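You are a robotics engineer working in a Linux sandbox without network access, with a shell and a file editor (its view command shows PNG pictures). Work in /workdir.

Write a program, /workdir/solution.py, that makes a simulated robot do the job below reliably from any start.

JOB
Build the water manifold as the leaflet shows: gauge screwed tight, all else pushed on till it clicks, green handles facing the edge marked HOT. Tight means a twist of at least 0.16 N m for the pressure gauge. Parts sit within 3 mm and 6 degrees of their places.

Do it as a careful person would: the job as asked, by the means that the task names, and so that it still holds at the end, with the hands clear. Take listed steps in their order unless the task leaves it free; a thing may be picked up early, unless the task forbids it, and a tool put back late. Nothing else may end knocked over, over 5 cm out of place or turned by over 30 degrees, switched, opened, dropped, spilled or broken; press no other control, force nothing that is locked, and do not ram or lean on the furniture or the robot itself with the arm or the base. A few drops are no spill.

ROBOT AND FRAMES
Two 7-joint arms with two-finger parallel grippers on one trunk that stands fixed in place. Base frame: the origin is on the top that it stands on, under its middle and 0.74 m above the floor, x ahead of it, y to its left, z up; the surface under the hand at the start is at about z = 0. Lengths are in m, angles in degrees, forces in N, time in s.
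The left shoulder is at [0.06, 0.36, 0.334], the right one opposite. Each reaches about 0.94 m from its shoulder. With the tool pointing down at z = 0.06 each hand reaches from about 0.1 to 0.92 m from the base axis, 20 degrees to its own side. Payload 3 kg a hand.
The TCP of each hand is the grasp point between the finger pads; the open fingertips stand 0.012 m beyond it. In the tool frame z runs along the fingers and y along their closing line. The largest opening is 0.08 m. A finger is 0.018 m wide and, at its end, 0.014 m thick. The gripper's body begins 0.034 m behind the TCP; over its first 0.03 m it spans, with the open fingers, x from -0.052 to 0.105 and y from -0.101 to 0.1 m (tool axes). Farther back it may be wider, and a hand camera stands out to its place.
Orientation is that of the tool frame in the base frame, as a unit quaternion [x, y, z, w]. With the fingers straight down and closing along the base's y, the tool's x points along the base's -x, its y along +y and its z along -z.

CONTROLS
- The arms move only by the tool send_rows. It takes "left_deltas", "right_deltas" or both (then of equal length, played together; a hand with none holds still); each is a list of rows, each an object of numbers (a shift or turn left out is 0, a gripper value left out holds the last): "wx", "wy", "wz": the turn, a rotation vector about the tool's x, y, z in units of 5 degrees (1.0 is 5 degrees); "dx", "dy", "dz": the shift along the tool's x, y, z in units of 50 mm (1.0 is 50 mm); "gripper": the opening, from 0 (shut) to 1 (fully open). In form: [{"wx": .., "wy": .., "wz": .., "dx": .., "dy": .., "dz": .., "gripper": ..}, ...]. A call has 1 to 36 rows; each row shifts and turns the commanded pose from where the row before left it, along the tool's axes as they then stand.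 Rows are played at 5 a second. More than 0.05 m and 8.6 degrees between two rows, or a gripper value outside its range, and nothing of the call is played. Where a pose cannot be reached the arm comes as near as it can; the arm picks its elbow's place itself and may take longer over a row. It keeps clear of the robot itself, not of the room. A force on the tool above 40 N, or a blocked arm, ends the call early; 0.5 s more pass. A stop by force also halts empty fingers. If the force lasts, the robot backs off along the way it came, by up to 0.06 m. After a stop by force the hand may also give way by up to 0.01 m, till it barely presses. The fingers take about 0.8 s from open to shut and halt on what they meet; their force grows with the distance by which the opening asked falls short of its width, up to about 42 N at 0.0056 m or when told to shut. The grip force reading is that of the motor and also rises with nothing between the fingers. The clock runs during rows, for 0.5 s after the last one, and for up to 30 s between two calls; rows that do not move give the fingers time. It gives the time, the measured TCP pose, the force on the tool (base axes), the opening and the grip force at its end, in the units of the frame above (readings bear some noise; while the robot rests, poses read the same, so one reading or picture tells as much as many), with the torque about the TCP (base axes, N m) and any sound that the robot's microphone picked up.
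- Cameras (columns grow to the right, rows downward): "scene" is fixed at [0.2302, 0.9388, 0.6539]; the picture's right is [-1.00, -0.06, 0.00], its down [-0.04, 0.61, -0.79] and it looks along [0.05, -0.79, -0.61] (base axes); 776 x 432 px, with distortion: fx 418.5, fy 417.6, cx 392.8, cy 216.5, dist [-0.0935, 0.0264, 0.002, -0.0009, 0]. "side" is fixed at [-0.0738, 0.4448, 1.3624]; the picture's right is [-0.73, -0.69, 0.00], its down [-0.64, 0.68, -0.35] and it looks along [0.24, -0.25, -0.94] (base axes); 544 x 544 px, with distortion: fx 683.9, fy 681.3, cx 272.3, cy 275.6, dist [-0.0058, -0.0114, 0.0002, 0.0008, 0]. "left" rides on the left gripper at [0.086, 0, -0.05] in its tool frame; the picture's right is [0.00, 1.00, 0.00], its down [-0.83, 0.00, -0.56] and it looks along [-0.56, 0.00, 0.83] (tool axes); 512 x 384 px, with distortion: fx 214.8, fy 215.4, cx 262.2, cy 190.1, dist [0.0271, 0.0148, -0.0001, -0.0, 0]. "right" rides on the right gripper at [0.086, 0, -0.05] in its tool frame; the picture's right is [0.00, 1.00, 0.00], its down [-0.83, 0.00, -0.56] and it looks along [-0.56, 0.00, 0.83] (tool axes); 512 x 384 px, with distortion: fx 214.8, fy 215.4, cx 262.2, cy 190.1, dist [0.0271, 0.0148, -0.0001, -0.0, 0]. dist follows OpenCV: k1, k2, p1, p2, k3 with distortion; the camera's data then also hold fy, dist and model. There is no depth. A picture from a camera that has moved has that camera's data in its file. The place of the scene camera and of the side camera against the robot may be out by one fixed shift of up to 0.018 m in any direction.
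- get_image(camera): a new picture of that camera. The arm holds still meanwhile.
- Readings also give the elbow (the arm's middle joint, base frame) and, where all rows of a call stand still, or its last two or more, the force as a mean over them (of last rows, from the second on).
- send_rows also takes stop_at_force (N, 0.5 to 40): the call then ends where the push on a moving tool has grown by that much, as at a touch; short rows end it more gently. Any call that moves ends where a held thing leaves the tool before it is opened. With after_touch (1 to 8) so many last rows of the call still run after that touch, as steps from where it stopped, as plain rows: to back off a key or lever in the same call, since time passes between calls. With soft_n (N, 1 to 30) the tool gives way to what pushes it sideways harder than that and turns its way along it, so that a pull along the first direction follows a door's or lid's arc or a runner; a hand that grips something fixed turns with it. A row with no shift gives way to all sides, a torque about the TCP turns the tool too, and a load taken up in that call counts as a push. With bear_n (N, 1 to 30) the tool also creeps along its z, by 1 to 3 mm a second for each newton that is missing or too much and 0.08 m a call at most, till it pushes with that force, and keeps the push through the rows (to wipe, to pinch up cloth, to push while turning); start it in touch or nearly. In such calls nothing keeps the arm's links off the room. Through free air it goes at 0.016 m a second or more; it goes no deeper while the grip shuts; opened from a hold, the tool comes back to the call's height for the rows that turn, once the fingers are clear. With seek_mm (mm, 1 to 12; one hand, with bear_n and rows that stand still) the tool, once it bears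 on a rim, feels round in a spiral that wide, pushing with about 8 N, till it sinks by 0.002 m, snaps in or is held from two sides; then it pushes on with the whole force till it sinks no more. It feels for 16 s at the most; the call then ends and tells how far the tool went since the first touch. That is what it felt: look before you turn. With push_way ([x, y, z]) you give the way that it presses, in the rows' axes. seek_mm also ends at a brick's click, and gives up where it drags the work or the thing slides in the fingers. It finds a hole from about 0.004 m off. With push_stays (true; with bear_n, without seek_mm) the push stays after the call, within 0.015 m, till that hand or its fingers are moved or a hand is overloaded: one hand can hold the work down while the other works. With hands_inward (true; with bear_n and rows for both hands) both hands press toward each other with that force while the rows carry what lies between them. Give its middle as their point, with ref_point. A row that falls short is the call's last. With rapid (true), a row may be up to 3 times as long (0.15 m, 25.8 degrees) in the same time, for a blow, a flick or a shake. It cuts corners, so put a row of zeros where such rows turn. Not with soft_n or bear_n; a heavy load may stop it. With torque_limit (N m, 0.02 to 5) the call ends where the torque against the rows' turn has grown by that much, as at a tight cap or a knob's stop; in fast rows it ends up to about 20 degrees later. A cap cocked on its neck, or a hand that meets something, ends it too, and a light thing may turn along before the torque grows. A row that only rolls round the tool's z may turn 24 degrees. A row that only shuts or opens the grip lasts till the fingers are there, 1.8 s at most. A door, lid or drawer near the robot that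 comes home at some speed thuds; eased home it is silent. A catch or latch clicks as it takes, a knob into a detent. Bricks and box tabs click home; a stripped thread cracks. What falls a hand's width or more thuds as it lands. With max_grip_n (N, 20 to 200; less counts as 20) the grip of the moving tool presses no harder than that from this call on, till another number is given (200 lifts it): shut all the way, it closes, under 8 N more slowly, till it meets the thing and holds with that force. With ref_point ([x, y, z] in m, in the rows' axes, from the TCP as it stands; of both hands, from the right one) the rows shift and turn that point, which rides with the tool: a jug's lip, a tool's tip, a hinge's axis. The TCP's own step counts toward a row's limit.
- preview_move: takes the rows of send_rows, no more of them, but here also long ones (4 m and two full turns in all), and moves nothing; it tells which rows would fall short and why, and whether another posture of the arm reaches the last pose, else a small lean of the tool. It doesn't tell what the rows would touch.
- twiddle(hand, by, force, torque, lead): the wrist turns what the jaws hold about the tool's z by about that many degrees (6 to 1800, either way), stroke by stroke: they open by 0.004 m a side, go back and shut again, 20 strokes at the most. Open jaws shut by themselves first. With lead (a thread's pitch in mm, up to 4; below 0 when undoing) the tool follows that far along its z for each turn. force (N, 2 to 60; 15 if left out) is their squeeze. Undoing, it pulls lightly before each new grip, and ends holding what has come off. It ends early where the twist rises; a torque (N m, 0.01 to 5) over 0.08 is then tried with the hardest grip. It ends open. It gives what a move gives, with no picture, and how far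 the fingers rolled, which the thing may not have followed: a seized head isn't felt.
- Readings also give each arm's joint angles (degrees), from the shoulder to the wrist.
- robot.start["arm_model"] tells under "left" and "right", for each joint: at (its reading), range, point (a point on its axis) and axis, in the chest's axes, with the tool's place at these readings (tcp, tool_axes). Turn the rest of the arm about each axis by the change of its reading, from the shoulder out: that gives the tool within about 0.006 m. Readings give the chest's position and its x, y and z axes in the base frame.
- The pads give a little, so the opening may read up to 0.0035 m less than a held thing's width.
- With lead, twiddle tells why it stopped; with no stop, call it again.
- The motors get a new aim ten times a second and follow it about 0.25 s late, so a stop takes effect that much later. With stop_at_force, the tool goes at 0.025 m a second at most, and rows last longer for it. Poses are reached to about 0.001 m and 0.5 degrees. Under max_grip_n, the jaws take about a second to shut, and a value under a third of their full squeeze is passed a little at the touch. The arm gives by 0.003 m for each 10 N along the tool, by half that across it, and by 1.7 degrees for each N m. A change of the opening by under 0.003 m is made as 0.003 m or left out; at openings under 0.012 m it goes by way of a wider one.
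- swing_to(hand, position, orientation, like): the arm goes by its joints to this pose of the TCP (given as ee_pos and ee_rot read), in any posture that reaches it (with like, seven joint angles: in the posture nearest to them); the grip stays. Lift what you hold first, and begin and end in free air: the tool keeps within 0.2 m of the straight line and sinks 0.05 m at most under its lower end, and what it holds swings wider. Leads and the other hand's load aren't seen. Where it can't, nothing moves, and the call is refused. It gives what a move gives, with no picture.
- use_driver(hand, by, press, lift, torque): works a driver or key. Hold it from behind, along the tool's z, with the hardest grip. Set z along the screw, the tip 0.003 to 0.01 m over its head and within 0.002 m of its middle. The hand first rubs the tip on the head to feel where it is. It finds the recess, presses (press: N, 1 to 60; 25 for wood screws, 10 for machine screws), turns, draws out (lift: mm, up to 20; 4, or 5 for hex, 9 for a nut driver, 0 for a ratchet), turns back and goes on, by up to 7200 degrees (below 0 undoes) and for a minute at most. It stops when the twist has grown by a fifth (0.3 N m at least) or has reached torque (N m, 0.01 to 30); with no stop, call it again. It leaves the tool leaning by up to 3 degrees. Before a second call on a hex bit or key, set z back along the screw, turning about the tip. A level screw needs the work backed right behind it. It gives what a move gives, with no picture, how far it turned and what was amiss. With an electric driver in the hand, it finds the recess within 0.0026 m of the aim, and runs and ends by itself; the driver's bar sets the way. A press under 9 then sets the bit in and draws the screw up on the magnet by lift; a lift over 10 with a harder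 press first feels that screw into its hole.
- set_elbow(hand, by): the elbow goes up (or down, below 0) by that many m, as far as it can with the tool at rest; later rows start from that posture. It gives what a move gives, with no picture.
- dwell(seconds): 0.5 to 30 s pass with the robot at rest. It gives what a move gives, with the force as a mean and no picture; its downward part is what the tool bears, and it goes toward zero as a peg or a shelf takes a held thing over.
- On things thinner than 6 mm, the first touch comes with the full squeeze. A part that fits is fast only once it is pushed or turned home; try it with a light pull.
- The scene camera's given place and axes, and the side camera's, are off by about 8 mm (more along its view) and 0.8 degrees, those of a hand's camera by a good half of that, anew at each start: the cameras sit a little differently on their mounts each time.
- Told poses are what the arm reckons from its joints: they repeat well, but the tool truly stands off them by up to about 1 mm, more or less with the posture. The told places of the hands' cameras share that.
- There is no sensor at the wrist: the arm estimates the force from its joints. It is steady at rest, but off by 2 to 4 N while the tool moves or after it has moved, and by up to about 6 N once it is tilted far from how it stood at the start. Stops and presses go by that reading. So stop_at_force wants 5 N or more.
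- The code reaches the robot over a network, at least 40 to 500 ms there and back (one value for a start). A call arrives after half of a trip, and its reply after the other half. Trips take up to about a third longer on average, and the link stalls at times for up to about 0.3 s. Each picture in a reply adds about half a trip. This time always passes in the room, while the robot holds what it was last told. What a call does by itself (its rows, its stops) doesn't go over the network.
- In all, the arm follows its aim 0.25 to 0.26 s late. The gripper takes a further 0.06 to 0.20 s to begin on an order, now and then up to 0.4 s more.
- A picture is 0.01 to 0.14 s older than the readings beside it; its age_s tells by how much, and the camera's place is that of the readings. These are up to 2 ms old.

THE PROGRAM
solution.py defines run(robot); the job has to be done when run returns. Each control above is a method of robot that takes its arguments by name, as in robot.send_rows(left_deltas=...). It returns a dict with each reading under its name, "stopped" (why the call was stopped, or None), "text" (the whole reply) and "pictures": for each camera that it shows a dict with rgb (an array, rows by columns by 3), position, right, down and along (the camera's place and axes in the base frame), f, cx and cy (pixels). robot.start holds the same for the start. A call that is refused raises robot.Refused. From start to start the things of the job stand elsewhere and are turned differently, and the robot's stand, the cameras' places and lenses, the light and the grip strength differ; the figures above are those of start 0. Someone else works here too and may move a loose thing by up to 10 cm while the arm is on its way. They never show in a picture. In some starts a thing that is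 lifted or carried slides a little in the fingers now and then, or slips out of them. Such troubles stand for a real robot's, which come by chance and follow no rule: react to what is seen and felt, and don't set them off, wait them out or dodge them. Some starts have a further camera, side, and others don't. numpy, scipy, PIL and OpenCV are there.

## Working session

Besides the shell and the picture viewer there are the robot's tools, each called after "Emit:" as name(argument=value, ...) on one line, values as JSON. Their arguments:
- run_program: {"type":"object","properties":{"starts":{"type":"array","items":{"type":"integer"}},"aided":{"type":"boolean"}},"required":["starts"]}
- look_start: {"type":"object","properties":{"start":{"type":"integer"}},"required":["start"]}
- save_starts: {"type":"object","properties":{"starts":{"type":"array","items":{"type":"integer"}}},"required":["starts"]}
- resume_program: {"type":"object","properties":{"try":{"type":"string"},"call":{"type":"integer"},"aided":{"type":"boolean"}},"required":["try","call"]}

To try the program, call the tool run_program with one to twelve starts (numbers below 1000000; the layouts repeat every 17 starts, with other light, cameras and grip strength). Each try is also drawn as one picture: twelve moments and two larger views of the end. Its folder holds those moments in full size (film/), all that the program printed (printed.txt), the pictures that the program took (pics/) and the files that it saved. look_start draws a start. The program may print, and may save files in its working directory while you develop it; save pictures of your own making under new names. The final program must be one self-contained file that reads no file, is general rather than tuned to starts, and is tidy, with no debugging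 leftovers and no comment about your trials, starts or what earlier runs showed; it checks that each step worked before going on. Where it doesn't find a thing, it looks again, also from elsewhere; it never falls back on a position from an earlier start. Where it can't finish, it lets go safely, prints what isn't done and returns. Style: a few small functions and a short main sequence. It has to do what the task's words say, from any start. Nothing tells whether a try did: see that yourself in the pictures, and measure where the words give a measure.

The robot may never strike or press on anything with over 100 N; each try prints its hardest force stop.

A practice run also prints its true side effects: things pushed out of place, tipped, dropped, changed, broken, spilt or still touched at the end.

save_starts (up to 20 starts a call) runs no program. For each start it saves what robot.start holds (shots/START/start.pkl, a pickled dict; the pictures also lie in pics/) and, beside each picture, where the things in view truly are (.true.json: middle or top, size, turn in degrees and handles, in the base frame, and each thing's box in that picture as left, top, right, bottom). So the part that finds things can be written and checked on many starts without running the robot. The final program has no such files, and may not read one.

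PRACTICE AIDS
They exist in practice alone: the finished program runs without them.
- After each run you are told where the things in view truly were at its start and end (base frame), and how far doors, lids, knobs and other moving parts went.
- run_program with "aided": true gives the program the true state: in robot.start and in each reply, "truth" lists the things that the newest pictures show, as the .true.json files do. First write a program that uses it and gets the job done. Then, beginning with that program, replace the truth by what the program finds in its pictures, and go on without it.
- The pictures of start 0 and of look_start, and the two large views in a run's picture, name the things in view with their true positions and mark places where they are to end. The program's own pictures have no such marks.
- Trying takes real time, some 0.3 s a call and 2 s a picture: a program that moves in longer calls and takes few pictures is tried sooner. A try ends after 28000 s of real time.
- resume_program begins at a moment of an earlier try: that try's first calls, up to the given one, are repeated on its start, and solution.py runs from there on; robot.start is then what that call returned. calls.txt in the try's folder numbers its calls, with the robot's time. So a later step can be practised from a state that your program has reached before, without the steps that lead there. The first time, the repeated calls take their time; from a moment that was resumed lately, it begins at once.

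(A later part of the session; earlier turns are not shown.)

```bash
cd /workdir && cat src/30_sight.py src/35_parts.py
```

```text
# ---------------------------------------------------------------- pictures

GREY, WHITE, DARK, COPPER, BRASS, GREEN, RED, BLUE, COLOURED = range(9)


def step(values, low, high):
    return np.clip((values - low) / (high - low), 0, 1)


def balanced(rgb):
    """The picture scaled so that its grey parts, mostly the table, read (1, 1, 1)."""
    rgb = rgb.astype(np.float32) + 1
    pixels = rgb[::4, ::4].reshape(-1, 3)
    white = np.ones(3)
    for width in (0.45, 0.3, 0.2, 0.1, 0.1):
        tint = pixels / white
        white = np.median(pixels[np.ptp(tint, axis=1) < width * tint.mean(1)], 0)
    return (rgb / white).astype(np.float32)


def colour_maps(rgb):
    """How well each pixel shows each of the colours, from 0 to 1."""
    hue, strength, light = cv2.split(cv2.cvtColor(cv2.GaussianBlur(rgb, (0, 0), 0.6), cv2.COLOR_RGB2HSV))

    def tone(middle, flat, zero, weak, strong):
        return step(np.abs((hue - middle + 180) % 360 - 180), zero, flat) * step(strength, weak, strong)

    plain = step(strength, 0.45, 0.2)
    return np.stack([plain, plain * step(light, 1.15, 1.5), step(light, 1.0, 0.6) * step(strength, 0.6, 0.35),
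                     tone(21, 4, 10, 0.35, 0.52), tone(40, 6, 12, 0.43, 0.53), tone(125, 35, 60, 0.1, 0.25),
                     tone(2, 8, 15, 0.3, 0.55), tone(222, 20, 35, 0.2, 0.45), 1 - plain], -1)


class Picture:
    """A picture of a hand camera, with the hand as it then stood."""

    def __init__(self, data, arm):
        self.arm, self.tool, self.opening = arm, arm.tool, arm.opening
        self.told = pose(data["position"], np.transpose([data["right"], data["down"], data["along"]]))
        self.focal = np.array([data["f"], data.get("fy", data["f"])])
        self.middle = np.array([data["cx"], data["cy"]])
        self.lens = np.array(data.get("dist", [0.0] * 5), float)
        self.rgb = balanced(data["rgb"])
        self.colours = colour_maps(self.rgb)
        self.shades = cv2.GaussianBlur(np.log(self.rgb + 0.15), (0, 0), 0.7)

    @property
    def camera(self):
        error = self.arm.mount_error
        return self.told @ pose(error[:3], Rot.from_rotvec(error[3:]).as_matrix())

    def project(self, points):
        camera = self.camera
        local = (points - camera[:3, 3]) @ camera[:3, :3]
        flat = local[..., :2] / np.maximum(local[..., 2:], 1e-4)
        square = np.minimum(dot(flat, flat), 4)
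        k1, k2, p1, p2, k3 = self.lens
        skew = 2 * flat * (flat @ [[p2], [p1]]) + square * [p2, p1]
        return (flat * (1 + square * (k1 + square * (k2 + square * k3))) + skew) * self.focal + self.middle

    def rays(self, pixels):
        flat = cv2.undistortPoints(((pixels - self.middle) / self.focal)[:, None], np.eye(3), self.lens)[:, 0]
        return unit(np.c_[flat, np.ones(len(flat))] @ self.camera[:3, :3].T)

    def open_view(self):
        """1 for the pixels that the hand itself does not hide, else 0."""
        mask = np.ones(self.rgb.shape[:2], np.float32)
        mask[:2] = mask[-2:] = mask[:, :2] = mask[:, -2:] = 0
        finger = np.array([(x * wide, self.opening / 2 + y, z) for x in (-1, 1) for wide, y, z in FINGER_OUTLINE])
        for corners in (finger, finger * [1, -1, 1]):
            for block in (corners[[0, 1, 2, 3, 6, 7, 8, 9]], corners[[2, 3, 4, 5, 8, 9, 10, 11]]):
                pixels = self.project(block @ self.tool[:3, :3].T + self.tool[:3, 3])
                cv2.fillConvexPoly(mask, cv2.convexHull(np.clip(pixels, -2000, 2000).astype(np.int32)), 0)
        mask[int(self.project(self.tool[:3, :3] @ [0.02, 0, -0.03] + self.tool[:3, 3])[1]):] = 0
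        return mask

    def sample(self, image, points):
        """The image's values where a grid of points (rows, columns, 3) falls."""
        pixels = self.project(points).astype(np.float32)
        return cv2.remap(image, pixels[..., 0], pixels[..., 1], cv2.INTER_LINEAR)


FINGER_OUTLINE = [(.01, -.001, .013), (.01, .016, .013), (.011, -.001, -.01), (.011, .019, -.01),
                  (.013, .008, -.034), (.013, .032, -.034)]


def grid(frame, half, spacing):
    """Points spread over the frame's x-y plane."""
    x, y = (np.arange(-round(h / spacing), round(h / spacing) + 1) * spacing for h in np.broadcast_to(half, 2))
    return frame[:3, 3] + x[:, None, None] * frame[:3, 0] + y[:, None] * frame[:3, 1]


def level(point):
    return pose(point, np.eye(3))


def placed(frame, points):
    return np.asarray(points) @ frame[:3, :3].T + frame[:3, 3]


def mean_view(pictures, image_of, points):
    """An image of each picture, laid on the grid of points and averaged over the pictures that see them."""
    seen = [p.sample(p.open_view(), points) for p in pictures]
    total = sum(p.sample(image_of(p), points) * s for p, s in zip(pictures, seen))
    return total / np.maximum(sum(seen), 1)


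def peak(values, points):
    return points[np.unravel_index(values.argmax(), values.shape)], values.max()


# ---------------------------------------------------------------- the board

# The board's frame lies under its middle; its -x points to the edge marked HOT. Ports count from 1.
BAR_X = {"hot": -0.048, "cold": 0.048}
PORT_TOP, CLAMP_Y = 0.079, 0.116
WORK_AREA = (np.array([0.36, 0.15, 0.0]), (0.34, 0.55))


def port(bar, number):
    return np.array([BAR_X[bar], 0.058 * (3.5 - number), PORT_TOP])


SPIGOTS = np.array([port(bar, n) for bar in BAR_X for n in range(1, 7) if (bar, n) != ("cold", 6)])


def find_board(pictures):
    """The board's rough frame: two copper bars, with red clamps on the hot one and blue on the cold one."""
    spacing = 0.003
    points = grid(level(WORK_AREA[0] + 0.048 * UP), WORK_AREA[1], spacing)
    marks = {COPPER: [(x, y, weight) for x, weight in ((-.048, 1), (.048, 1), (0, -1), (-.09, -.5), (.09, -.5))
                      for y in np.linspace(-.17, .17, 18)] + [(x, y, -2) for x in (-.048, .048) for y in (-.2, .2)],
             RED: [(BAR_X["hot"], y, 8) for y in (-CLAMP_Y, CLAMP_Y)],
             BLUE: [(BAR_X["cold"], y, 8) for y in (-CLAMP_Y, CLAMP_Y)]}
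    maps = {c: np.pad(ndimage.gaussian_filter(mean_view(pictures, lambda p: p.colours[..., c], points), 1), 80) for c in marks}
    found = []
    for yaw in range(-180, 180, 2):
        score = 0
        for colour, spots in marks.items():
            offsets = np.round(np.array(spots)[:, :2] @ turn(UP, yaw)[:2, :2].T / spacing).astype(int) + 80
            for (i, j), spot in zip(offsets, spots):
                score = score + spot[2] * maps[colour][i:i + points.shape[0], j:j + points.shape[1]]
        centre, best = peak(score, points)
        found.append((best, yaw, centre * [1, 1, 0]))
    best, yaw, centre = max(found, key=lambda f: f[0])
    if best < 25:
        raise Trouble("the board is not in sight")
    return pose(centre, turn(UP, yaw))


def spigot_response(picture, points, spacing):
    """How well each point of a grid is the middle of a spigot's dark end."""
    radius, blur = 0.0064, max(0.0005, spacing)
    away = np.linalg.norm(grid(np.eye(4), radius + 3 * blur, spacing), axis=-1) - radius
    ring = away * np.exp(-0.5 * (away / blur) ** 2)
    ring = np.where(ring > 0, ring / ring[ring > 0].sum(), -ring / ring[ring < 0].sum())
    return cv2.filter2D(picture.sample(picture.rgb @ np.float32([1, 0, -0.7]), points), -1, ring)


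def spigots_seen(picture, board, slack):
    """(spigot, pixel) for each spigot in the picture, searched as one pattern first and then one by one."""
    view = picture.open_view()
    spots = [(s, placed(board, s)) for s in SPIGOTS]
    spots = [(s, at) for s, at in spots if picture.sample(view, grid(level(at), 0.008, 0.004)).min() == 1
             and angle_between(picture.camera[:3, 3] - at, UP) < 55]
    if not spots:
        return []
    offsets = grid(np.eye(4), slack + 0.009, 0.001)
    together = sum(ndimage.maximum_filter(spigot_response(picture, at + offsets, 0.001), 5) for _, at in spots)
    shift = peak(ndimage.gaussian_filter(together, 1)[9:-9, 9:-9], offsets[9:-9, 9:-9])[0]
    seen = []
    for spigot, at in spots:
        points = grid(level(at + shift), 0.013, 0.0002)
        middle, response = peak(spigot_response(picture, points, 0.0002)[42:-42, 42:-42], points[42:-42, 42:-42])
        if response > 0.1:
            seen.append((spigot, picture.project(middle)))
    return seen


def calibrate(arm, pictures, board, yaw_doubt=1.0):
    """Fits how the arm's camera sits on its mount, and the board's frame, to the spigots in the pictures."""
    def frame(values):
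        arm.mount_error = values[:6]
        return board @ pose([*values[6:8], 0], turn(UP, np.degrees(values[8])))

    def misses(values, sights, stray):
        trial = frame(values)
        pixels = np.concatenate([(p.project(placed(trial, spigots)) - seen).ravel() for p, spigots, seen in sights])
        return np.r_[stray * np.arctan(pixels / stray), values[:6] / 0.01, values[8] / yaw_doubt]

    values = np.r_[arm.mount_error, 0, 0, 0]
    for slack in (0.024, 0.012, 0.002):
        sights = [(p, spigots_seen(p, frame(values), slack)) for p in pictures]
        sights = [(p, *map(np.array, zip(*seen))) for p, seen in sights if len(seen) >= 3]
        if not sights:
            raise Trouble("the %s camera does not see the spigots" % arm.hand)
        fit = least_squares(misses, values, args=(sights, slack * 400), x_scale=1e-3)
        values = fit.x
    if len(fit.fun) < 40 or np.median(np.abs(fit.fun)) > 0.6:
        raise Trouble("the %s camera's pictures do not fit the board" % arm.hand)
    return frame(values)


# ---------------------------------------------------------------- the leaflet's stand

LEAFLET_WIDTH, LEAFLET_HEIGHT, LEAFLET_LEAN = 0.42, 0.31, 30


def crossings(a, b):
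    """Points in space where the rays of like features in two pictures meet."""
    sift = cv2.SIFT_create(contrastThreshold=0.02)
    (spots_a, marks_a), (spots_b, marks_b) = (
        sift.detectAndCompute(np.clip(p.rgb.mean(2) * 128, 0, 255).astype(np.uint8), p.open_view().astype(np.uint8))
        for p in (a, b))
    pairs = cv2.BFMatcher(crossCheck=True).match(marks_a, marks_b)
    rays_a = a.rays(np.array([spots_a[pair.queryIdx].pt for pair in pairs]))
    rays_b = b.rays(np.array([spots_b[pair.trainIdx].pt for pair in pairs]))
    across, baseline = np.cross(rays_a, rays_b), b.camera[:3, 3] - a.camera[:3, 3]
    points = a.camera[:3, 3] + rays_a * dot(np.cross(baseline, rays_b), across) / dot(across, across)
    return points[np.abs(unit(across) @ baseline) < 0.005]


def find_leaflet(row, pictures):
    """The leaning leaflet and the stand behind it, as a box: its plane from a row of pictures, its ends from all."""
    points = np.vstack([crossings(a, b) for a, b in zip(row, row[1:])])
    points = points[(points[:, 2] > 0) & (points[:, 2] < 0.28)]
    planes = []
    for yaw in np.arange(-90, 90, 0.25):
        axes = turn(UP, yaw) @ turn([0, 1, 0], LEAFLET_LEAN)
        alike = np.exp(-(np.subtract.outer(points @ axes[:, 0], points @ axes[:, 0]) / 0.003) ** 2)
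        planes.append((alike.sum(1).max(), points[alike[alike.sum(1).argmax()] > 0.3], axes))
    _, printed, axes = max(planes, key=lambda plane: plane[0])
    if len(printed) < 30:
        raise Trouble("the leaflet is not in sight")
    foot = np.median(printed @ axes, 0) @ axes.T
    foot -= axes[:, 2] * foot[2] / axes[2, 2]
    shifts, half = np.linspace(-0.4, 0.4, 401), round(LEAFLET_WIDTH / 0.004)
    sheet = mean_view(pictures, lambda p: p.shades[..., 1], grid(pose(foot + 0.06 * axes[:, 2], axes[:, [2, 1, 0]]), (0.07, 0.4), 0.002))
    lower_edge = step(np.abs(ndimage.gaussian_filter(sheet, 1, order=(2, 0))[:18]).max(0), 0.01, 0.03)
    sides = step(np.median(np.abs(ndimage.gaussian_filter(sheet, 1.5, order=(0, 1))[12:]), 0), 0, 0.02)
    covered = (np.abs(np.subtract.outer(shifts, (printed - foot) @ axes[:, 1])) < LEAFLET_WIDTH / 2).mean(1)
    fits = ndimage.uniform_filter1d(lower_edge, 2 * half) + covered + 0.1 * np.roll(sides, half) * np.roll(sides, -half)
    foot += axes[:, 1] * shifts[fits.argmax()]
    return Box(foot + axes @ [0.06, 0, LEAFLET_HEIGHT / 2], axes, (0.064, LEAFLET_WIDTH / 2 + 0.008, LEAFLET_HEIGHT / 2))


# ---------------------------------------------------------------- the parts

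@dataclass(eq=False)
class Kind:
    """A kind of part. Its frame lies at its foot, with z along it and x toward the handle, if it has one."""
    name: str
    outline: list  # from the foot's middle to the top's: (radius, height, colour of the surface that ends there)
    body: tuple  # where it is widest and is held: (radius, from height, to height, colour)
    grip_at: float
    stands_at: float = 0.0
    handle: Box = None

    def __post_init__(self):
        self.radius, self.length = max(r for r, _, _ in self.outline), self.outline[-1][1]
        self.rims, self.flanks = [], []
        ends = [np.array([r, 0.0, z]) for r, z, _ in [(0, 0, None)] + self.outline]
        faces = [(unit(b - a), np.cross([0, 1, 0], unit(b - a)), colour)
                 for a, b, (_, _, colour) in zip(ends, ends[1:], self.outline)]
        for k, (way, normal, colour) in enumerate(faces):
            if colour is None:
                continue
            for end, inward, j in ((ends[k], way, k - 1), (ends[k + 1], -way, k + 1)):
                if end[0]:
                    beyond = faces[j][1] * (faces[j][2] == colour)
                    for spin in np.linspace(0, 360, 8 + int(end[0] / 0.0012), endpoint=False):
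                        self.rims.append(np.r_[(np.array([end, [0, 1, 0], inward, normal, beyond]) @ turn(UP, spin).T).ravel(), colour])
            count = int((ends[k + 1] - ends[k])[2] / 0.005)
            self.flanks += [(*(ends[k] + t * (ends[k + 1] - ends[k]))[::2], colour) for t in (np.arange(count) + 0.5) / count]
        if self.handle:
            sides = [s * axis for axis in np.eye(3) for s in (-1, 1)]
            for normal, beyond in ((a, b) for a in sides for b in sides if a @ b == 0):
                along = np.cross(normal, beyond)
                for t in np.linspace(-0.7, 0.7, 6) if along[2] else [0]:
                    point = self.handle.centre + (normal + beyond + t * along) * self.handle.half
                    self.rims.append(np.r_[point, along, -beyond, normal, beyond, GREEN])
        self.rims, self.flanks = np.array(self.rims), np.array(self.flanks)

    def edges(self, eyes):
        """For each eye (n, 3) in the part's frame, its edges: points, inward steps, colours, and which are seen."""
        rims = np.broadcast_to(self.rims, (len(eyes),) + self.rims.shape)
        point, along, inward, normal, beyond = (rims[..., k:k + 3] for k in range(0, 15, 3))
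        sight = unit(eyes[:, None] - point)
        seen = (dot(normal, sight) > 0.1) & (dot(beyond, sight) <= 0)
        across = np.cross(along, sight)
        across *= np.sign(dot(across, inward)) / (np.linalg.norm(across, axis=-1, keepdims=True) + 1e-9)

        radius, height, colour = np.tile(self.flanks, (2, 1)).T[..., None]
        side = np.repeat([1, -1], len(self.flanks))[:, None]
        away = np.linalg.norm(eyes[:, None, :2], axis=-1, keepdims=True) + 1e-9
        toward, ratio = eyes[:, None] * [1, 1, 0] / away, np.minimum(radius / away, 1)
        out = ratio * toward + side * np.sqrt(1 - ratio ** 2) * np.cross(UP, toward)
        point = np.concatenate([point, radius * out + height * UP], 1)
        seen = np.concatenate([seen, ratio < 0.5], 1)[..., 0] & ~self.hides(point, eyes[:, None] - point)
        return point, np.concatenate([across, -out], 1), np.r_[self.rims[:, 15], colour[:, 0]].astype(int), seen

    def hides(self, points, ways):
        radius, low, high, _ = self.body
        limits = np.sort((np.array([low + 0.001, high - 0.001]) - points[..., 2:]) / (ways[..., 2:] + 1e-9), -1)
        first, last = np.maximum(limits[..., :1], 0), limits[..., 1:]
        nearest = np.clip(-dot(points[..., :2], ways[..., :2]) / dot(ways[..., :2], ways[..., :2]), first, last)
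        return (first < last)[..., 0] & (np.linalg.norm((points + nearest * ways)[..., :2], axis=-1) < radius - 0.0015)


COLLAR = [(.008, 0, None), (.012, 0, GREY), (.013, .0035, GREY)]
GAUGE = Kind("gauge", [(.006, 0, BRASS), (.006, .0265, BRASS), (.025, .0265, DARK), (.025, .0464, DARK),
                       (.023, .0464, None), (0, .0464, GREY)], (.025, .0265, .0464, WHITE), 0.038, stands_at=0.008)
STOP = Kind("end stop", COLLAR + [(.013, .026, BRASS), (.0095, .03, BRASS), (0, .03, BRASS)], (.013, 0, .026, BRASS), 0.02)
VALVE = Kind("valve", COLLAR + [(.013, .0565, BRASS), (.012, .06, GREY), (.008, .06, GREY), (0, .06, COLOURED)],
             (.013, 0, .06, BRASS), 0.048, handle=Box(np.array([.022, 0, .031]), np.eye(3), np.array([.0025, .004, .015])))
ARRESTOR = Kind("arrestor", COLLAR + [(.013, .023, BRASS), (.011, .025, BRASS), (.011, .096, COPPER),
                                      (.006, .106, COPPER), (0, .106, COPPER)], (.011, 0, .096, COPPER), 0.087)
BLUE_STUB, RED_STUB = (
    Kind(name, [(.0064, 0, DARK), (.008, 0, colour), (.008, .1, colour), (.0064, .1, colour), (0, .1, DARK)],
         (.008, 0, .1, colour), 0.085) for name, colour in (("blue stub", BLUE), ("red stub", RED)))
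KINDS = (GAUGE, VALVE, ARRESTOR, BLUE_STUB, RED_STUB, STOP)


@dataclass(eq=False)
class Part:
    kind: Kind
    frame: np.ndarray

    @property
    def foot(self):
        return self.frame[:3, 3]

    def solids(self):
        body, handle = Rod(self.foot, self.frame[:3, 2], self.kind.body[0], self.kind.length), self.kind.handle
        return [body, Box(placed(self.frame, handle.centre), self.frame[:3, :3], handle.half)] if handle else [body]

    def balls(self):
        radius, handle = self.kind.radius, self.kind.handle
        balls = [(0, 0, z, radius) for z in np.linspace(radius / 2, self.kind.length - radius / 2, 7)]
        balls += [(*(handle.centre + z * UP), 0.006) for z in (-0.01, 0, 0.01)] if handle else []
        return carried(np.array(balls), self.frame[None])[0]


def likeness(kind, frames, pictures, blur=0.0, lenient=0.0):
    """How well the pictures show the kind's edges at each of the frames (n, 4, 4), from 0 to 1."""
    total, weight = np.zeros(len(frames)), np.zeros(len(frames))
    for picture in pictures:
        view = picture.open_view()
        middles = frames[:, :3, 3] + frames[:, :3, 2] * kind.length * 0.7
        inside = np.flatnonzero(picture.sample(view, middles[None])[0] > 0.5)
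        if not len(inside):
            continue
        axes, feet = frames[inside, :3, :3], frames[inside, None, :3, 3]
        eyes = ((picture.camera[:3, 3] - feet) @ axes)[:, 0]
        point, inward, colour, seen = kind.edges(eyes)
        pixel = np.linalg.norm(eyes[:, None] - point, axis=-1, keepdims=True) / picture.focal[0]
        inner, outer = (picture.project((point + s * inward * np.maximum(1.3 * pixel, blur)) @ axes.swapaxes(1, 2) + feet)
                        .astype(np.float32) for s in (1, -1))
        seen &= (cv2.remap(view, inner, None, cv2.INTER_NEAREST) * cv2.remap(view, outer, None, cv2.INTER_NEAREST)) > 0
        (shade, member), (shade_out, member_out) = (
            (cv2.remap(picture.shades, at, None, cv2.INTER_LINEAR),
             cv2.remap(picture.colours, at, None, cv2.INTER_LINEAR)[:, np.arange(len(colour)), colour]) for at in (inner, outer))
        contrast = np.linalg.norm(shade - shade_out, axis=-1)
        fits = (lenient + (1 - lenient) * member * (1 - 0.5 * member_out)) * contrast / (contrast + 0.25)
        total[inside] += (fits * seen / pixel[..., 0]).sum(1)
        weight[inside] += ((seen + 0.03) / pixel[..., 0]).sum(1)
    return total / np.maximum(weight, 1e-9)


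def refine(kind, frame, pictures, pivot, spread, rounds=7, lenient=0.0):
    """The frame that fits best near the given one, and its likeness.

    It may shift (m) along and turn (degrees) about the axes of the pivot frame, by about the six values of spread.
    """
    rng = np.random.default_rng(0)
    middle, width = np.zeros(6), np.array(spread, float)
    count = 40 * np.count_nonzero(spread)
    for blur in np.geomspace(max(spread[:3]) / 2, 0.0003, rounds):
        trials = middle + width * rng.normal(size=(count, 6))
        trials[0] = middle
        best = trials[np.argsort(-likeness(kind, varied(frame, pivot, trials), pictures, blur, lenient))[:count // 8]]
        middle, width = best.mean(0), 0.35 * width + 0.7 * best.std(0)
    found = varied(frame, pivot, middle[None])
    return found[0], likeness(kind, found, pictures)[0]


def varied(frame, pivot, changes):
    moves = np.tile(np.eye(4), (len(changes), 1, 1))
    moves[:, :3, 3], moves[:, :3, :3] = changes[:, :3], Rot.from_rotvec(changes[:, 3:], degrees=True).as_matrix()
    return pivot @ moves @ np.linalg.inv(pivot) @ frame


def turned_to_handle(kind, frame, pictures):
    """The frame, spun about its z till its x points to the handle."""
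    if not kind.handle:
        return frame
    frames = varied(frame, frame, np.outer(np.arange(0, 360, 4), [0, 0, 0, 0, 0, 1]))
    spots = kind.handle.centre + np.outer(np.linspace(-0.012, 0.012, 7), UP)
    green = 0
    for picture in pictures:
        eyes = ((picture.camera[:3, 3] - frame[:3, 3]) @ frames[:, :3, :3])[:, None]
        shown = picture.sample(picture.colours[..., GREEN], spots @ frames[:, :3, :3].swapaxes(1, 2) + frame[:3, 3])
        green = green + ((shown - 0.1) * ~kind.hides(spots, eyes - spots)).sum(1)
    return frames[ndimage.gaussian_filter1d(green, 1.5, mode="wrap").argmax()]


def standing_parts(kind, pictures, points, free):
    """(frame, likeness) of whatever looks like the kind, standing upright on one of the grid's points."""
    body = points + (kind.stands_at + 0.8 * kind.length) * UP
    shown = mean_view(pictures, lambda p: cv2.dilate(p.colours[..., kind.body[3]], np.ones((5, 5))), body)
    frames = np.array([level(p + kind.stands_at * UP) for p in points[free & (shown > 0.4)]]).reshape(-1, 4, 4)
    scores = np.concatenate([[]] + [likeness(kind, frames[k:k + 500], pictures, 0.002) for k in range(0, len(frames), 500)])
    found = []
    while len(found) < 9 and scores.max(initial=0) > 0.12:
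        frame = turned_to_handle(kind, frames[scores.argmax()], pictures)
        found.append(refine(kind, frame, pictures, frame, [.002, .002, 0, 0, 0, 5 * bool(kind.handle)], 5))
        scores[np.linalg.norm(frames[:, :3, 3] - frame[:3, 3], axis=1) < 1.6 * kind.radius] = 0
    return found
```

```bash
cd /workdir && cat src/40_arm.py src/50_bench.py src/60_plan.py
```

```text
# ---------------------------------------------------------------- moving an arm

PARKED = {"left": np.array([0.0, -35, -50, 135, -30, 70, -35]), "right": np.array([0.0, -25, 0, 130, 0, 75, 0])}
OPEN = 0.08
SIGHT_LINE = unit(np.array([-0.4, 0.0, 0.92]))  # in tool axes: the middle of what the fingers leave free to see
LOW_AIR = Box(np.zeros(3), np.eye(3), (3, 3, 0.05))  # not travelled through, as things get moved about in it


class Trouble(Exception):
    """A step did not work; it may be tried again."""


class Arm:
    def __init__(self, robot, hand, bench):
        self.robot, self.hand, self.bench = robot, hand, bench
        self.mount_error = np.zeros(6)
        self.load = None  # the part in the fingers, with its frame in the tool's
        self.board = None
        self.read(robot.start)
        camera = (robot.start["pictures"].get(hand) or robot.get_image(camera=hand)["pictures"][hand])
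        self.lens_at = (camera["position"] - self.tool[:3, 3]) @ self.tool[:3, :3]

    @property
    def other(self):
        return self.bench.arms[HANDS[self.hand == "right"]]

    def read(self, reply):
        self.reply = reply
        self.tool = pose(reply[self.hand + "_ee_pos"], Rot.from_quat(reply[self.hand + "_ee_rot"]).as_matrix())
        self.aim = self.tool  # the commanded frame, from which rows count
        self.joints = np.array(reply[self.hand + "_joint angles"], float)
        self.opening = reply[self.hand + "_width"]
        self.force = np.array(reply[self.hand + "_force"], float)
        return reply

    def tool_balls(self, opening=None):
        balls = hand_balls(self.opening if opening is None else opening)
        return balls if self.load is None else np.vstack([balls, self.load.balls()])

    def clearance(self, joints, tool_balls, solids, other_joints=None):
        """Free room round the arm in each posture, beyond what the robot itself keeps free."""
        balls = arm_balls(self.hand, joints, tool_balls)
        other = self.other.joints if other_joints is None else other_joints
        far = balls[:, 20:len(LINK_BALLS) + len(PALM_BALLS) + 2 * len(FINGER_BALLS)]
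        return np.min([room_gap(balls[:, 10:], solids), ball_gap(far, FEET) - FOOT_ROOM,
                       ball_gap(far[:, 3:], balls[:, :11]) - SELF_ROOM,
                       ball_gap(balls[:, 5:], arm_balls(self.other.hand, other, hand_balls(OPEN))[0, 1:]) - ARM_ROOM], 0)

    def posture_for(self, frames, tool_balls, solids, room=0.002):
        """The best posture at the first tool frame from which the arm can follow all of them, and its cost."""
        track = np.stack([postures(self.hand, f[:3, 3], f[:3, :3]) for f in frames], 1)
        margin = joint_margin(track).min(1)
        usable = (margin > 3) & (np.abs(np.diff(track, axis=1)).max((1, 2), initial=0) < 25)
        track, margin = track[usable], margin[usable]
        first = np.abs(track[:, 0])
        cost = 0.15 * np.maximum(15 - margin, 0) + 0.008 * first[:, [2, 4]].sum(1) + 0.004 * first[:, [0, 6]].sum(1)
        for k in np.argsort(cost)[:24:3]:
            if self.clearance(track[k], tool_balls, solids, PARKED[self.other.hand]).min() > room:
                return track[k, 0], cost[k]
        return None, np.inf

    def route(self, goal):
        """Postures that lead to the goal by straight, free joint moves (two trees grown toward each other)."""
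        solids, balls = self.bench.solids() + [LOW_AIR], self.tool_balls()
        ends = np.array([self.joints, goal])
        at_ends = self.clearance(ends, balls, solids)

        def free(a, b):
            steps = np.linspace(a, b, int(np.abs(b - a).max() / 2) + 2)
            away = np.abs(steps[:, None] - ends).max(2)
            need = np.minimum(0.02, (np.minimum(at_ends, 0.02) - 0.002 + 0.001 * np.maximum(away - 2, 0)).min(1))
            return all((self.clearance(steps[k::4], balls, solids) >= need[k::4]).all() for k in range(min(4, len(steps))))

        rng = np.random.default_rng(int(self.reply["time_s"] * 10))
        trees, path = ([[ends[0]]], [[ends[1]]]), list(ends)
        for attempt in itertools.count():
            if attempt == 0 and free(*ends):
                break
            if attempt > 1500:
                raise Trouble("no free way for the %s arm" % self.hand)
            side = attempt % 2
            aim = ends[0] + rng.uniform(-0.2, 1.2) * (ends[1] - ends[0]) + rng.normal(0, rng.uniform(10, 50), 7)
            aim = np.clip(aim, JOINT_RANGE[:, 0] + 4, JOINT_RANGE[:, 1] - 4)
            branch = min(trees[side], key=lambda b: np.linalg.norm(b[-1] - aim))
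            node = branch[-1] + (aim - branch[-1]) * min(1, 45 / np.linalg.norm(aim - branch[-1]))
            if free(branch[-1], node):
                trees[side].append(branch + [node])
                facing = min(trees[1 - side], key=lambda b: np.linalg.norm(b[-1] - node))
                if free(node, facing[-1]):
                    path = (branch + [node] + facing[::-1])[::1 - 2 * side]
                    break
        short, k = [path[0]], 0
        while k < len(path) - 1:
            k = next(j for j in range(len(path) - 1, k, -1) if j == k + 1 or free(path[k], path[j]))
            short.append(path[k])
        return short

    def swing(self, joints, splits=3):
        """One straight joint move, halved where it is long or the robot refuses it."""
        frame = link_frames(self.hand, joints)[0, 7]
        if np.abs(joints - self.joints).max() <= 70 or not splits:
            try:
                reply = self.read(self.robot.swing_to(
                    hand=self.hand, position=frame[:3, 3].tolist(), like=joints.tolist(),
                    orientation=Rot.from_matrix(frame[:3, :3]).as_quat().tolist()))
                if reply["stopped"]:
                    raise Trouble(reply["stopped"])
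                self.aim = frame
                return
            except self.robot.Refused as refusal:
                note("REF", self.hand, self.joints.round().tolist(), joints.round().tolist(), self.other.joints.round().tolist())
                if not splits:
                    raise Trouble(str(refusal))
        self.swing((self.joints + joints) / 2, splits - 1)
        self.swing(joints, splits - 1)

    def travel(self, goal):
        if np.abs(goal - self.joints).max() < 0.5:
            return
        if np.abs(self.other.joints - PARKED[self.other.hand]).max() > 10 and goal is not PARKED[self.hand]:
            self.other.travel(PARKED[self.other.hand])
        for joints in self.route(goal)[1:]:
            self.swing(joints)

    def rows(self, frame, step=0.03):
        """Rows that lead the tool straight to the frame."""
        axes, way = self.aim[:3, :3], frame[:3, 3] - self.aim[:3, 3]
        spin = Rot.from_matrix(axes.T @ frame[:3, :3]).as_rotvec(degrees=True)
        count = int(min(30, np.ceil(max(np.linalg.norm(way) / step, np.linalg.norm(spin) / 7, 1))))
        rows = []
        for _ in range(count):
            values = np.r_[axes.T @ way / count / 0.05, spin / count / 5]
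            rows.append(dict(zip(("dx", "dy", "dz", "wx", "wy", "wz"), values.tolist())))
            axes = axes @ Rot.from_rotvec(spin / count, degrees=True).as_matrix()
        return rows

    def send(self, rows, **options):
        return self.read(self.robot.send_rows(**{self.hand + "_deltas": rows}, **options))

    def line(self, frame, step=0.03, **options):
        reply = self.send(self.rows(frame, step), **options)
        if not reply["stopped"]:
            self.aim = frame
        return reply

    def set_opening(self, opening, **options):
        aim = self.aim
        self.send([{"gripper": float(np.clip(opening / OPEN, 0, 1))}], **options)
        self.aim = aim

    def look(self):
        return Picture(self.robot.get_image(camera=self.hand)["pictures"][self.hand], self)

    def look_at(self, point, distance, attitudes):
        """A picture of the point, taken in the first of the attitudes (yaw, lean) that the arm can reach."""
        for yaw, lean in attitudes:
            axes = attitude(yaw * MIRROR[self.hand], lean)
            frame = pose(point - axes @ (self.lens_at + distance * SIGHT_LINE), axes)
            joints, cost = self.posture_for([frame], self.tool_balls(), self.bench.solids(), room=0.015)
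            if cost < 2.6:
                self.travel(joints)
                return [self.look()]
        return []

# ---------------------------------------------------------------- the bench

@dataclass(eq=False)
class Place:
    """Where a part belongs: on which port, at what height its foot meets it, and how much deeper it is home."""
    kind: Kind
    bar: str
    number: int
    mouth: float = PORT_TOP
    depth: float = 0.019

    def __str__(self):
        return "%s on %s port %d" % (self.kind.name, self.bar, self.number)

    def frame(self, board):
        return board @ pose(port(self.bar, self.number) * [1, 1, 0] + (self.mouth - self.depth) * UP, turn(UP, 180))


def leaflet_steps():
    valves = {"cold": (2, 3, 4), "hot": (2, 4, 5)}
    return [[Place(GAUGE, "cold", 6, depth=0.01)],
            [Place(STOP, "cold", 5), Place(STOP, "hot", 3), Place(STOP, "hot", 6)],
            *([Place(VALVE, bar, n) for n in valves[bar]] for bar in ("cold", "hot")),
            [Place(ARRESTOR, "cold", 1), Place(ARRESTOR, "hot", 1)],
            *([Place(kind, bar, n, mouth=0.12) for n in valves[bar]] for kind, bar in ((BLUE_STUB, "cold"), (RED_STUB, "hot")))]


FROM_ABOVE = [(0, 30), (0, 15), (30, 30), (-30, 30), (90, 30), (0, 0), (-90, 30), (180, 15)]
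SURE = 0.26  # the likeness from which a part counts as seen


class Bench:
    """What is known of the things on the table."""

    def __init__(self, robot):
        self.arms = {hand: Arm(robot, hand, self) for hand in HANDS}
        self.steps = leaflet_steps()
        self.loose, self.fitted, self.fixtures = [], [], []
        self.unseen = [Box(np.array([0.62, 0.15, 0.0]), np.eye(3), (0.32, 0.45, 0.27)),
                       Box(np.array([0.4, 0.15, 0.0]), np.eye(3), (0.27, 0.5, 0.11))]

    @property
    def board(self):
        return self.arms["right"].board

    def solids(self, but=None):
        parts = [solid for part in self.loose + self.fitted if part is not but for solid in part.solids()]
        return [TABLE] + TRUNK + WORKSPACE_SIDES + self.unseen + self.fixtures + parts

    def missing(self, kind):
        held = [arm.load for arm in self.arms.values() if arm.load]
        return sum(place.kind is kind for places in self.steps for place in places) - sum(p.kind is kind for p in self.loose + held)

    def survey(self):
        """Finds the leaflet and the board from high above, then the cameras' mounts and the parts from closer by."""
        right = self.arms["right"]
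        high = [p for y in (-0.05, 0.1, 0.25) for p in right.look_at(np.array([0.36, y, 0]), 0.41, [(0, 15), (0, 25)])]
        board = calibrate(right, high, find_board(high))
        self.unseen[0] = find_leaflet(high, high)
        pictures = []
        for arm in self.arms.values():
            near = placed(board, [0, 0, PORT_TOP]) - [0, 0.05 * MIRROR[arm.hand], 0]
            views = [p for distance, attitudes in (
                (0.2, [(0, 30), (0, 15)]), (0.17, [(90, 30), (90, 15), (60, 15)]), (0.2, [(170, 15), (150, 0)]),
                (0.17, [(-60, 15), (-60, 0), (-40, 15)])) for p in arm.look_at(near, distance, attitudes)]
            arm.board = board = calibrate(arm, views + high, board) if arm is right else calibrate(arm, views, board, 0.002)
            pictures += views + self.look_round(arm)
        self.fixtures = [find_leaflet(high, high + pictures)] + board_solids(self.board)
        self.take_stock(pictures)
        self.fixtures += [Box(part.foot * [1, 1, 0], self.board[:3, :3], (0.028, 0.028, 0.02))
                          for part in self.loose if part.kind not in (VALVE, STOP)]
        self.unseen = []

    def look_round(self, arm):
        """Pictures of the table round the board's end on the arm's side."""
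        side = -MIRROR[arm.hand] * np.sign(arm.board[1, 1])
        aims = placed(arm.board, [(0.085, 0.28 * side, 0.05), (-0.115, 0.28 * side, 0.05), (-0.015, 0.37 * side, 0.05)])
        return [p for aim in aims for p in arm.look_at(aim, 0.23, FROM_ABOVE)]

    def take_stock(self, pictures):
        """Forgets the loose parts that the pictures show to be gone, and finds those that are missing."""
        self.loose = [part for part in self.loose if not self.gone(part, pictures)]
        for kind in KINDS:
            if self.missing(kind) > 0:
                points = grid(level(WORK_AREA[0]), WORK_AREA[1], 0.003)
                taken = [self.fixtures[1]] + [part.solids()[0] for part in self.loose] + TRUNK
                free = room_gap(np.concatenate([points + 0.01 * UP, 0 * points[..., :1]], -1)[..., None, :], taken) > 0.008
                found = sorted(standing_parts(kind, pictures, points, free), key=lambda f: -f[1])
                self.loose += [Part(kind, frame) for frame, score in found[:self.missing(kind)] if score > SURE]

    def gone(self, part, pictures):
        top = placed(part.frame, [0, 0, part.kind.length])
        clear = [p for p in pictures if p.sample(p.open_view(), grid(level(top), 0.02, 0.01)).min() == 1
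                 and angle_between(p.camera[:3, 3] - top, UP) < 50]
        return bool(clear) and likeness(part.kind, part.frame[None], clear, 0.0015)[0] < 0.15


def board_solids(board):
    solids = [Box(board[:3, 3], board[:3, :3], (0.11, 0.2, 0.018))]
    for bar, x in BAR_X.items():
        solids.append(Box(placed(board, [x, 0, 0.037]), board[:3, :3], (0.016, 0.18, 0.02)))
        solids += [Rod(placed(board, port(bar, n) * [1, 1, 0]), UP, 0.0095, PORT_TOP) for n in range(1, 7)]
    return solids


# ---------------------------------------------------------------- planning a move

FINGER_ROOM, HOVER = 0.008, 0.03


@dataclass
class Station:
    """A tool frame, the frame above it from which it is reached, and the arm's posture there."""
    tool: np.ndarray
    above: np.ndarray
    joints: np.ndarray
    cost: float


@dataclass
class Move:
    arm: Arm
    part: Part
    grasp: Station
    place: Place


def open_for(kind):
    return 2 * (kind.body[0] + FINGER_ROOM)


def best_station(arm, tools, rise, balls, solids, costs=None, enough=3):
    """The best of the tool frames that the arm can reach straight from above, or None."""
    costs = np.zeros(len(tools)) if costs is None else costs
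    at = carried(balls, np.array(tools))
    room = np.minimum(room_gap(at, solids), ball_gap(at, FEET) - FOOT_ROOM)
    costs = costs + 150 * np.maximum(0.008 - room, 0)
    stations = []
    for k in np.argsort(costs):
        if room[k] > 0.002 and len(stations) < enough:
            track = [shifted(tools[k], h * UP) for h in np.linspace(rise, 0, 4)]
            joints, cost = arm.posture_for(track, balls, solids)
            if joints is not None:
                stations.append(Station(tools[k], track[0], joints, cost + costs[k]))
    return min(stations, key=lambda s: s.cost, default=None)


def seat(arm, place, hold):
    """Where the tool has to be for a part, held at this frame of the tool, to sit at its place."""
    spins = [0] if place.kind.handle else np.arange(0, 360, 15)
    tools = [place.frame(arm.board) @ pose(np.zeros(3), turn(UP, spin)) @ np.linalg.inv(hold) for spin in spins]
    balls = hand_balls(open_for(place.kind))
    if place.kind is GAUGE:
        balls = np.vstack([np.c_[balls[:, :3] @ turn(UP, spin), balls[:, 3]] for spin in range(0, 360, 30)])
    costs = np.array([0.004 * angle_between(tool[:3, 0], -arm.board[:3, 0]) for tool in tools])
    return best_station(arm, tools, place.depth + HOVER, balls, arm.bench.solids(), costs)


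def grasps(part):
    """Groups of tool frames that hold a standing part, with what speaks against each; a group holds it alike."""
    kind, centre = part.kind, placed(part.frame, [0, 0, part.kind.grip_at])
    facing = np.degrees(np.arctan2(-part.frame[1, 0], -part.frame[0, 0]))
    for lean in [0] if kind is GAUGE else [0, 15, 30, -15, -30, 42, -42]:
        against = 0.015 * abs(lean) + 0.4 * (lean < 0) + 1.0 * (abs(lean) > 30)
        if kind.handle:
            for spin, cost in ((0, 0), (20, 0.8), (-20, 0.8), (35, 1.5), (-35, 1.5), (180, 3), (150, 4), (210, 4)):
                yield [pose(centre, attitude(facing + spin, lean))], against + cost
        else:
            yield [pose(centre, attitude(yaw, lean)) for yaw in range(0, 360, 10)], against


def plan(bench, parts, places):
    """The easiest move that brings one of the parts to one of the places, or None."""
    best, least = None, np.inf
    options = [(against, part, tools) for part in parts for tools, against in grasps(part)]
    seats = {}
    for against, part, tools in sorted(options, key=lambda option: option[0]):
        for arm in bench.arms.values():
            if against + 1.2 > least:
                return best
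            grasp = best_station(arm, tools, lift(part.kind), hand_balls(open_for(part.kind)), bench.solids(but=part))
            if grasp is None:
                continue
            hold = np.linalg.inv(grasp.tool) @ part.frame
            for rank, place in enumerate(places):
                key = (arm, place, *np.round(hold[:3, 2], 2), *np.round(hold[:3, 0] * bool(part.kind.handle), 2))
                if key not in seats:
                    seats[key] = seat(arm, place, hold)
                if seats[key] and against + grasp.cost + seats[key].cost + rank < least:
                    best, least = Move(arm, part, grasp, place), against + grasp.cost + seats[key].cost + rank
    return best


def lift(kind):
    return 0.07 if kind in (VALVE, STOP) else 0.055
```

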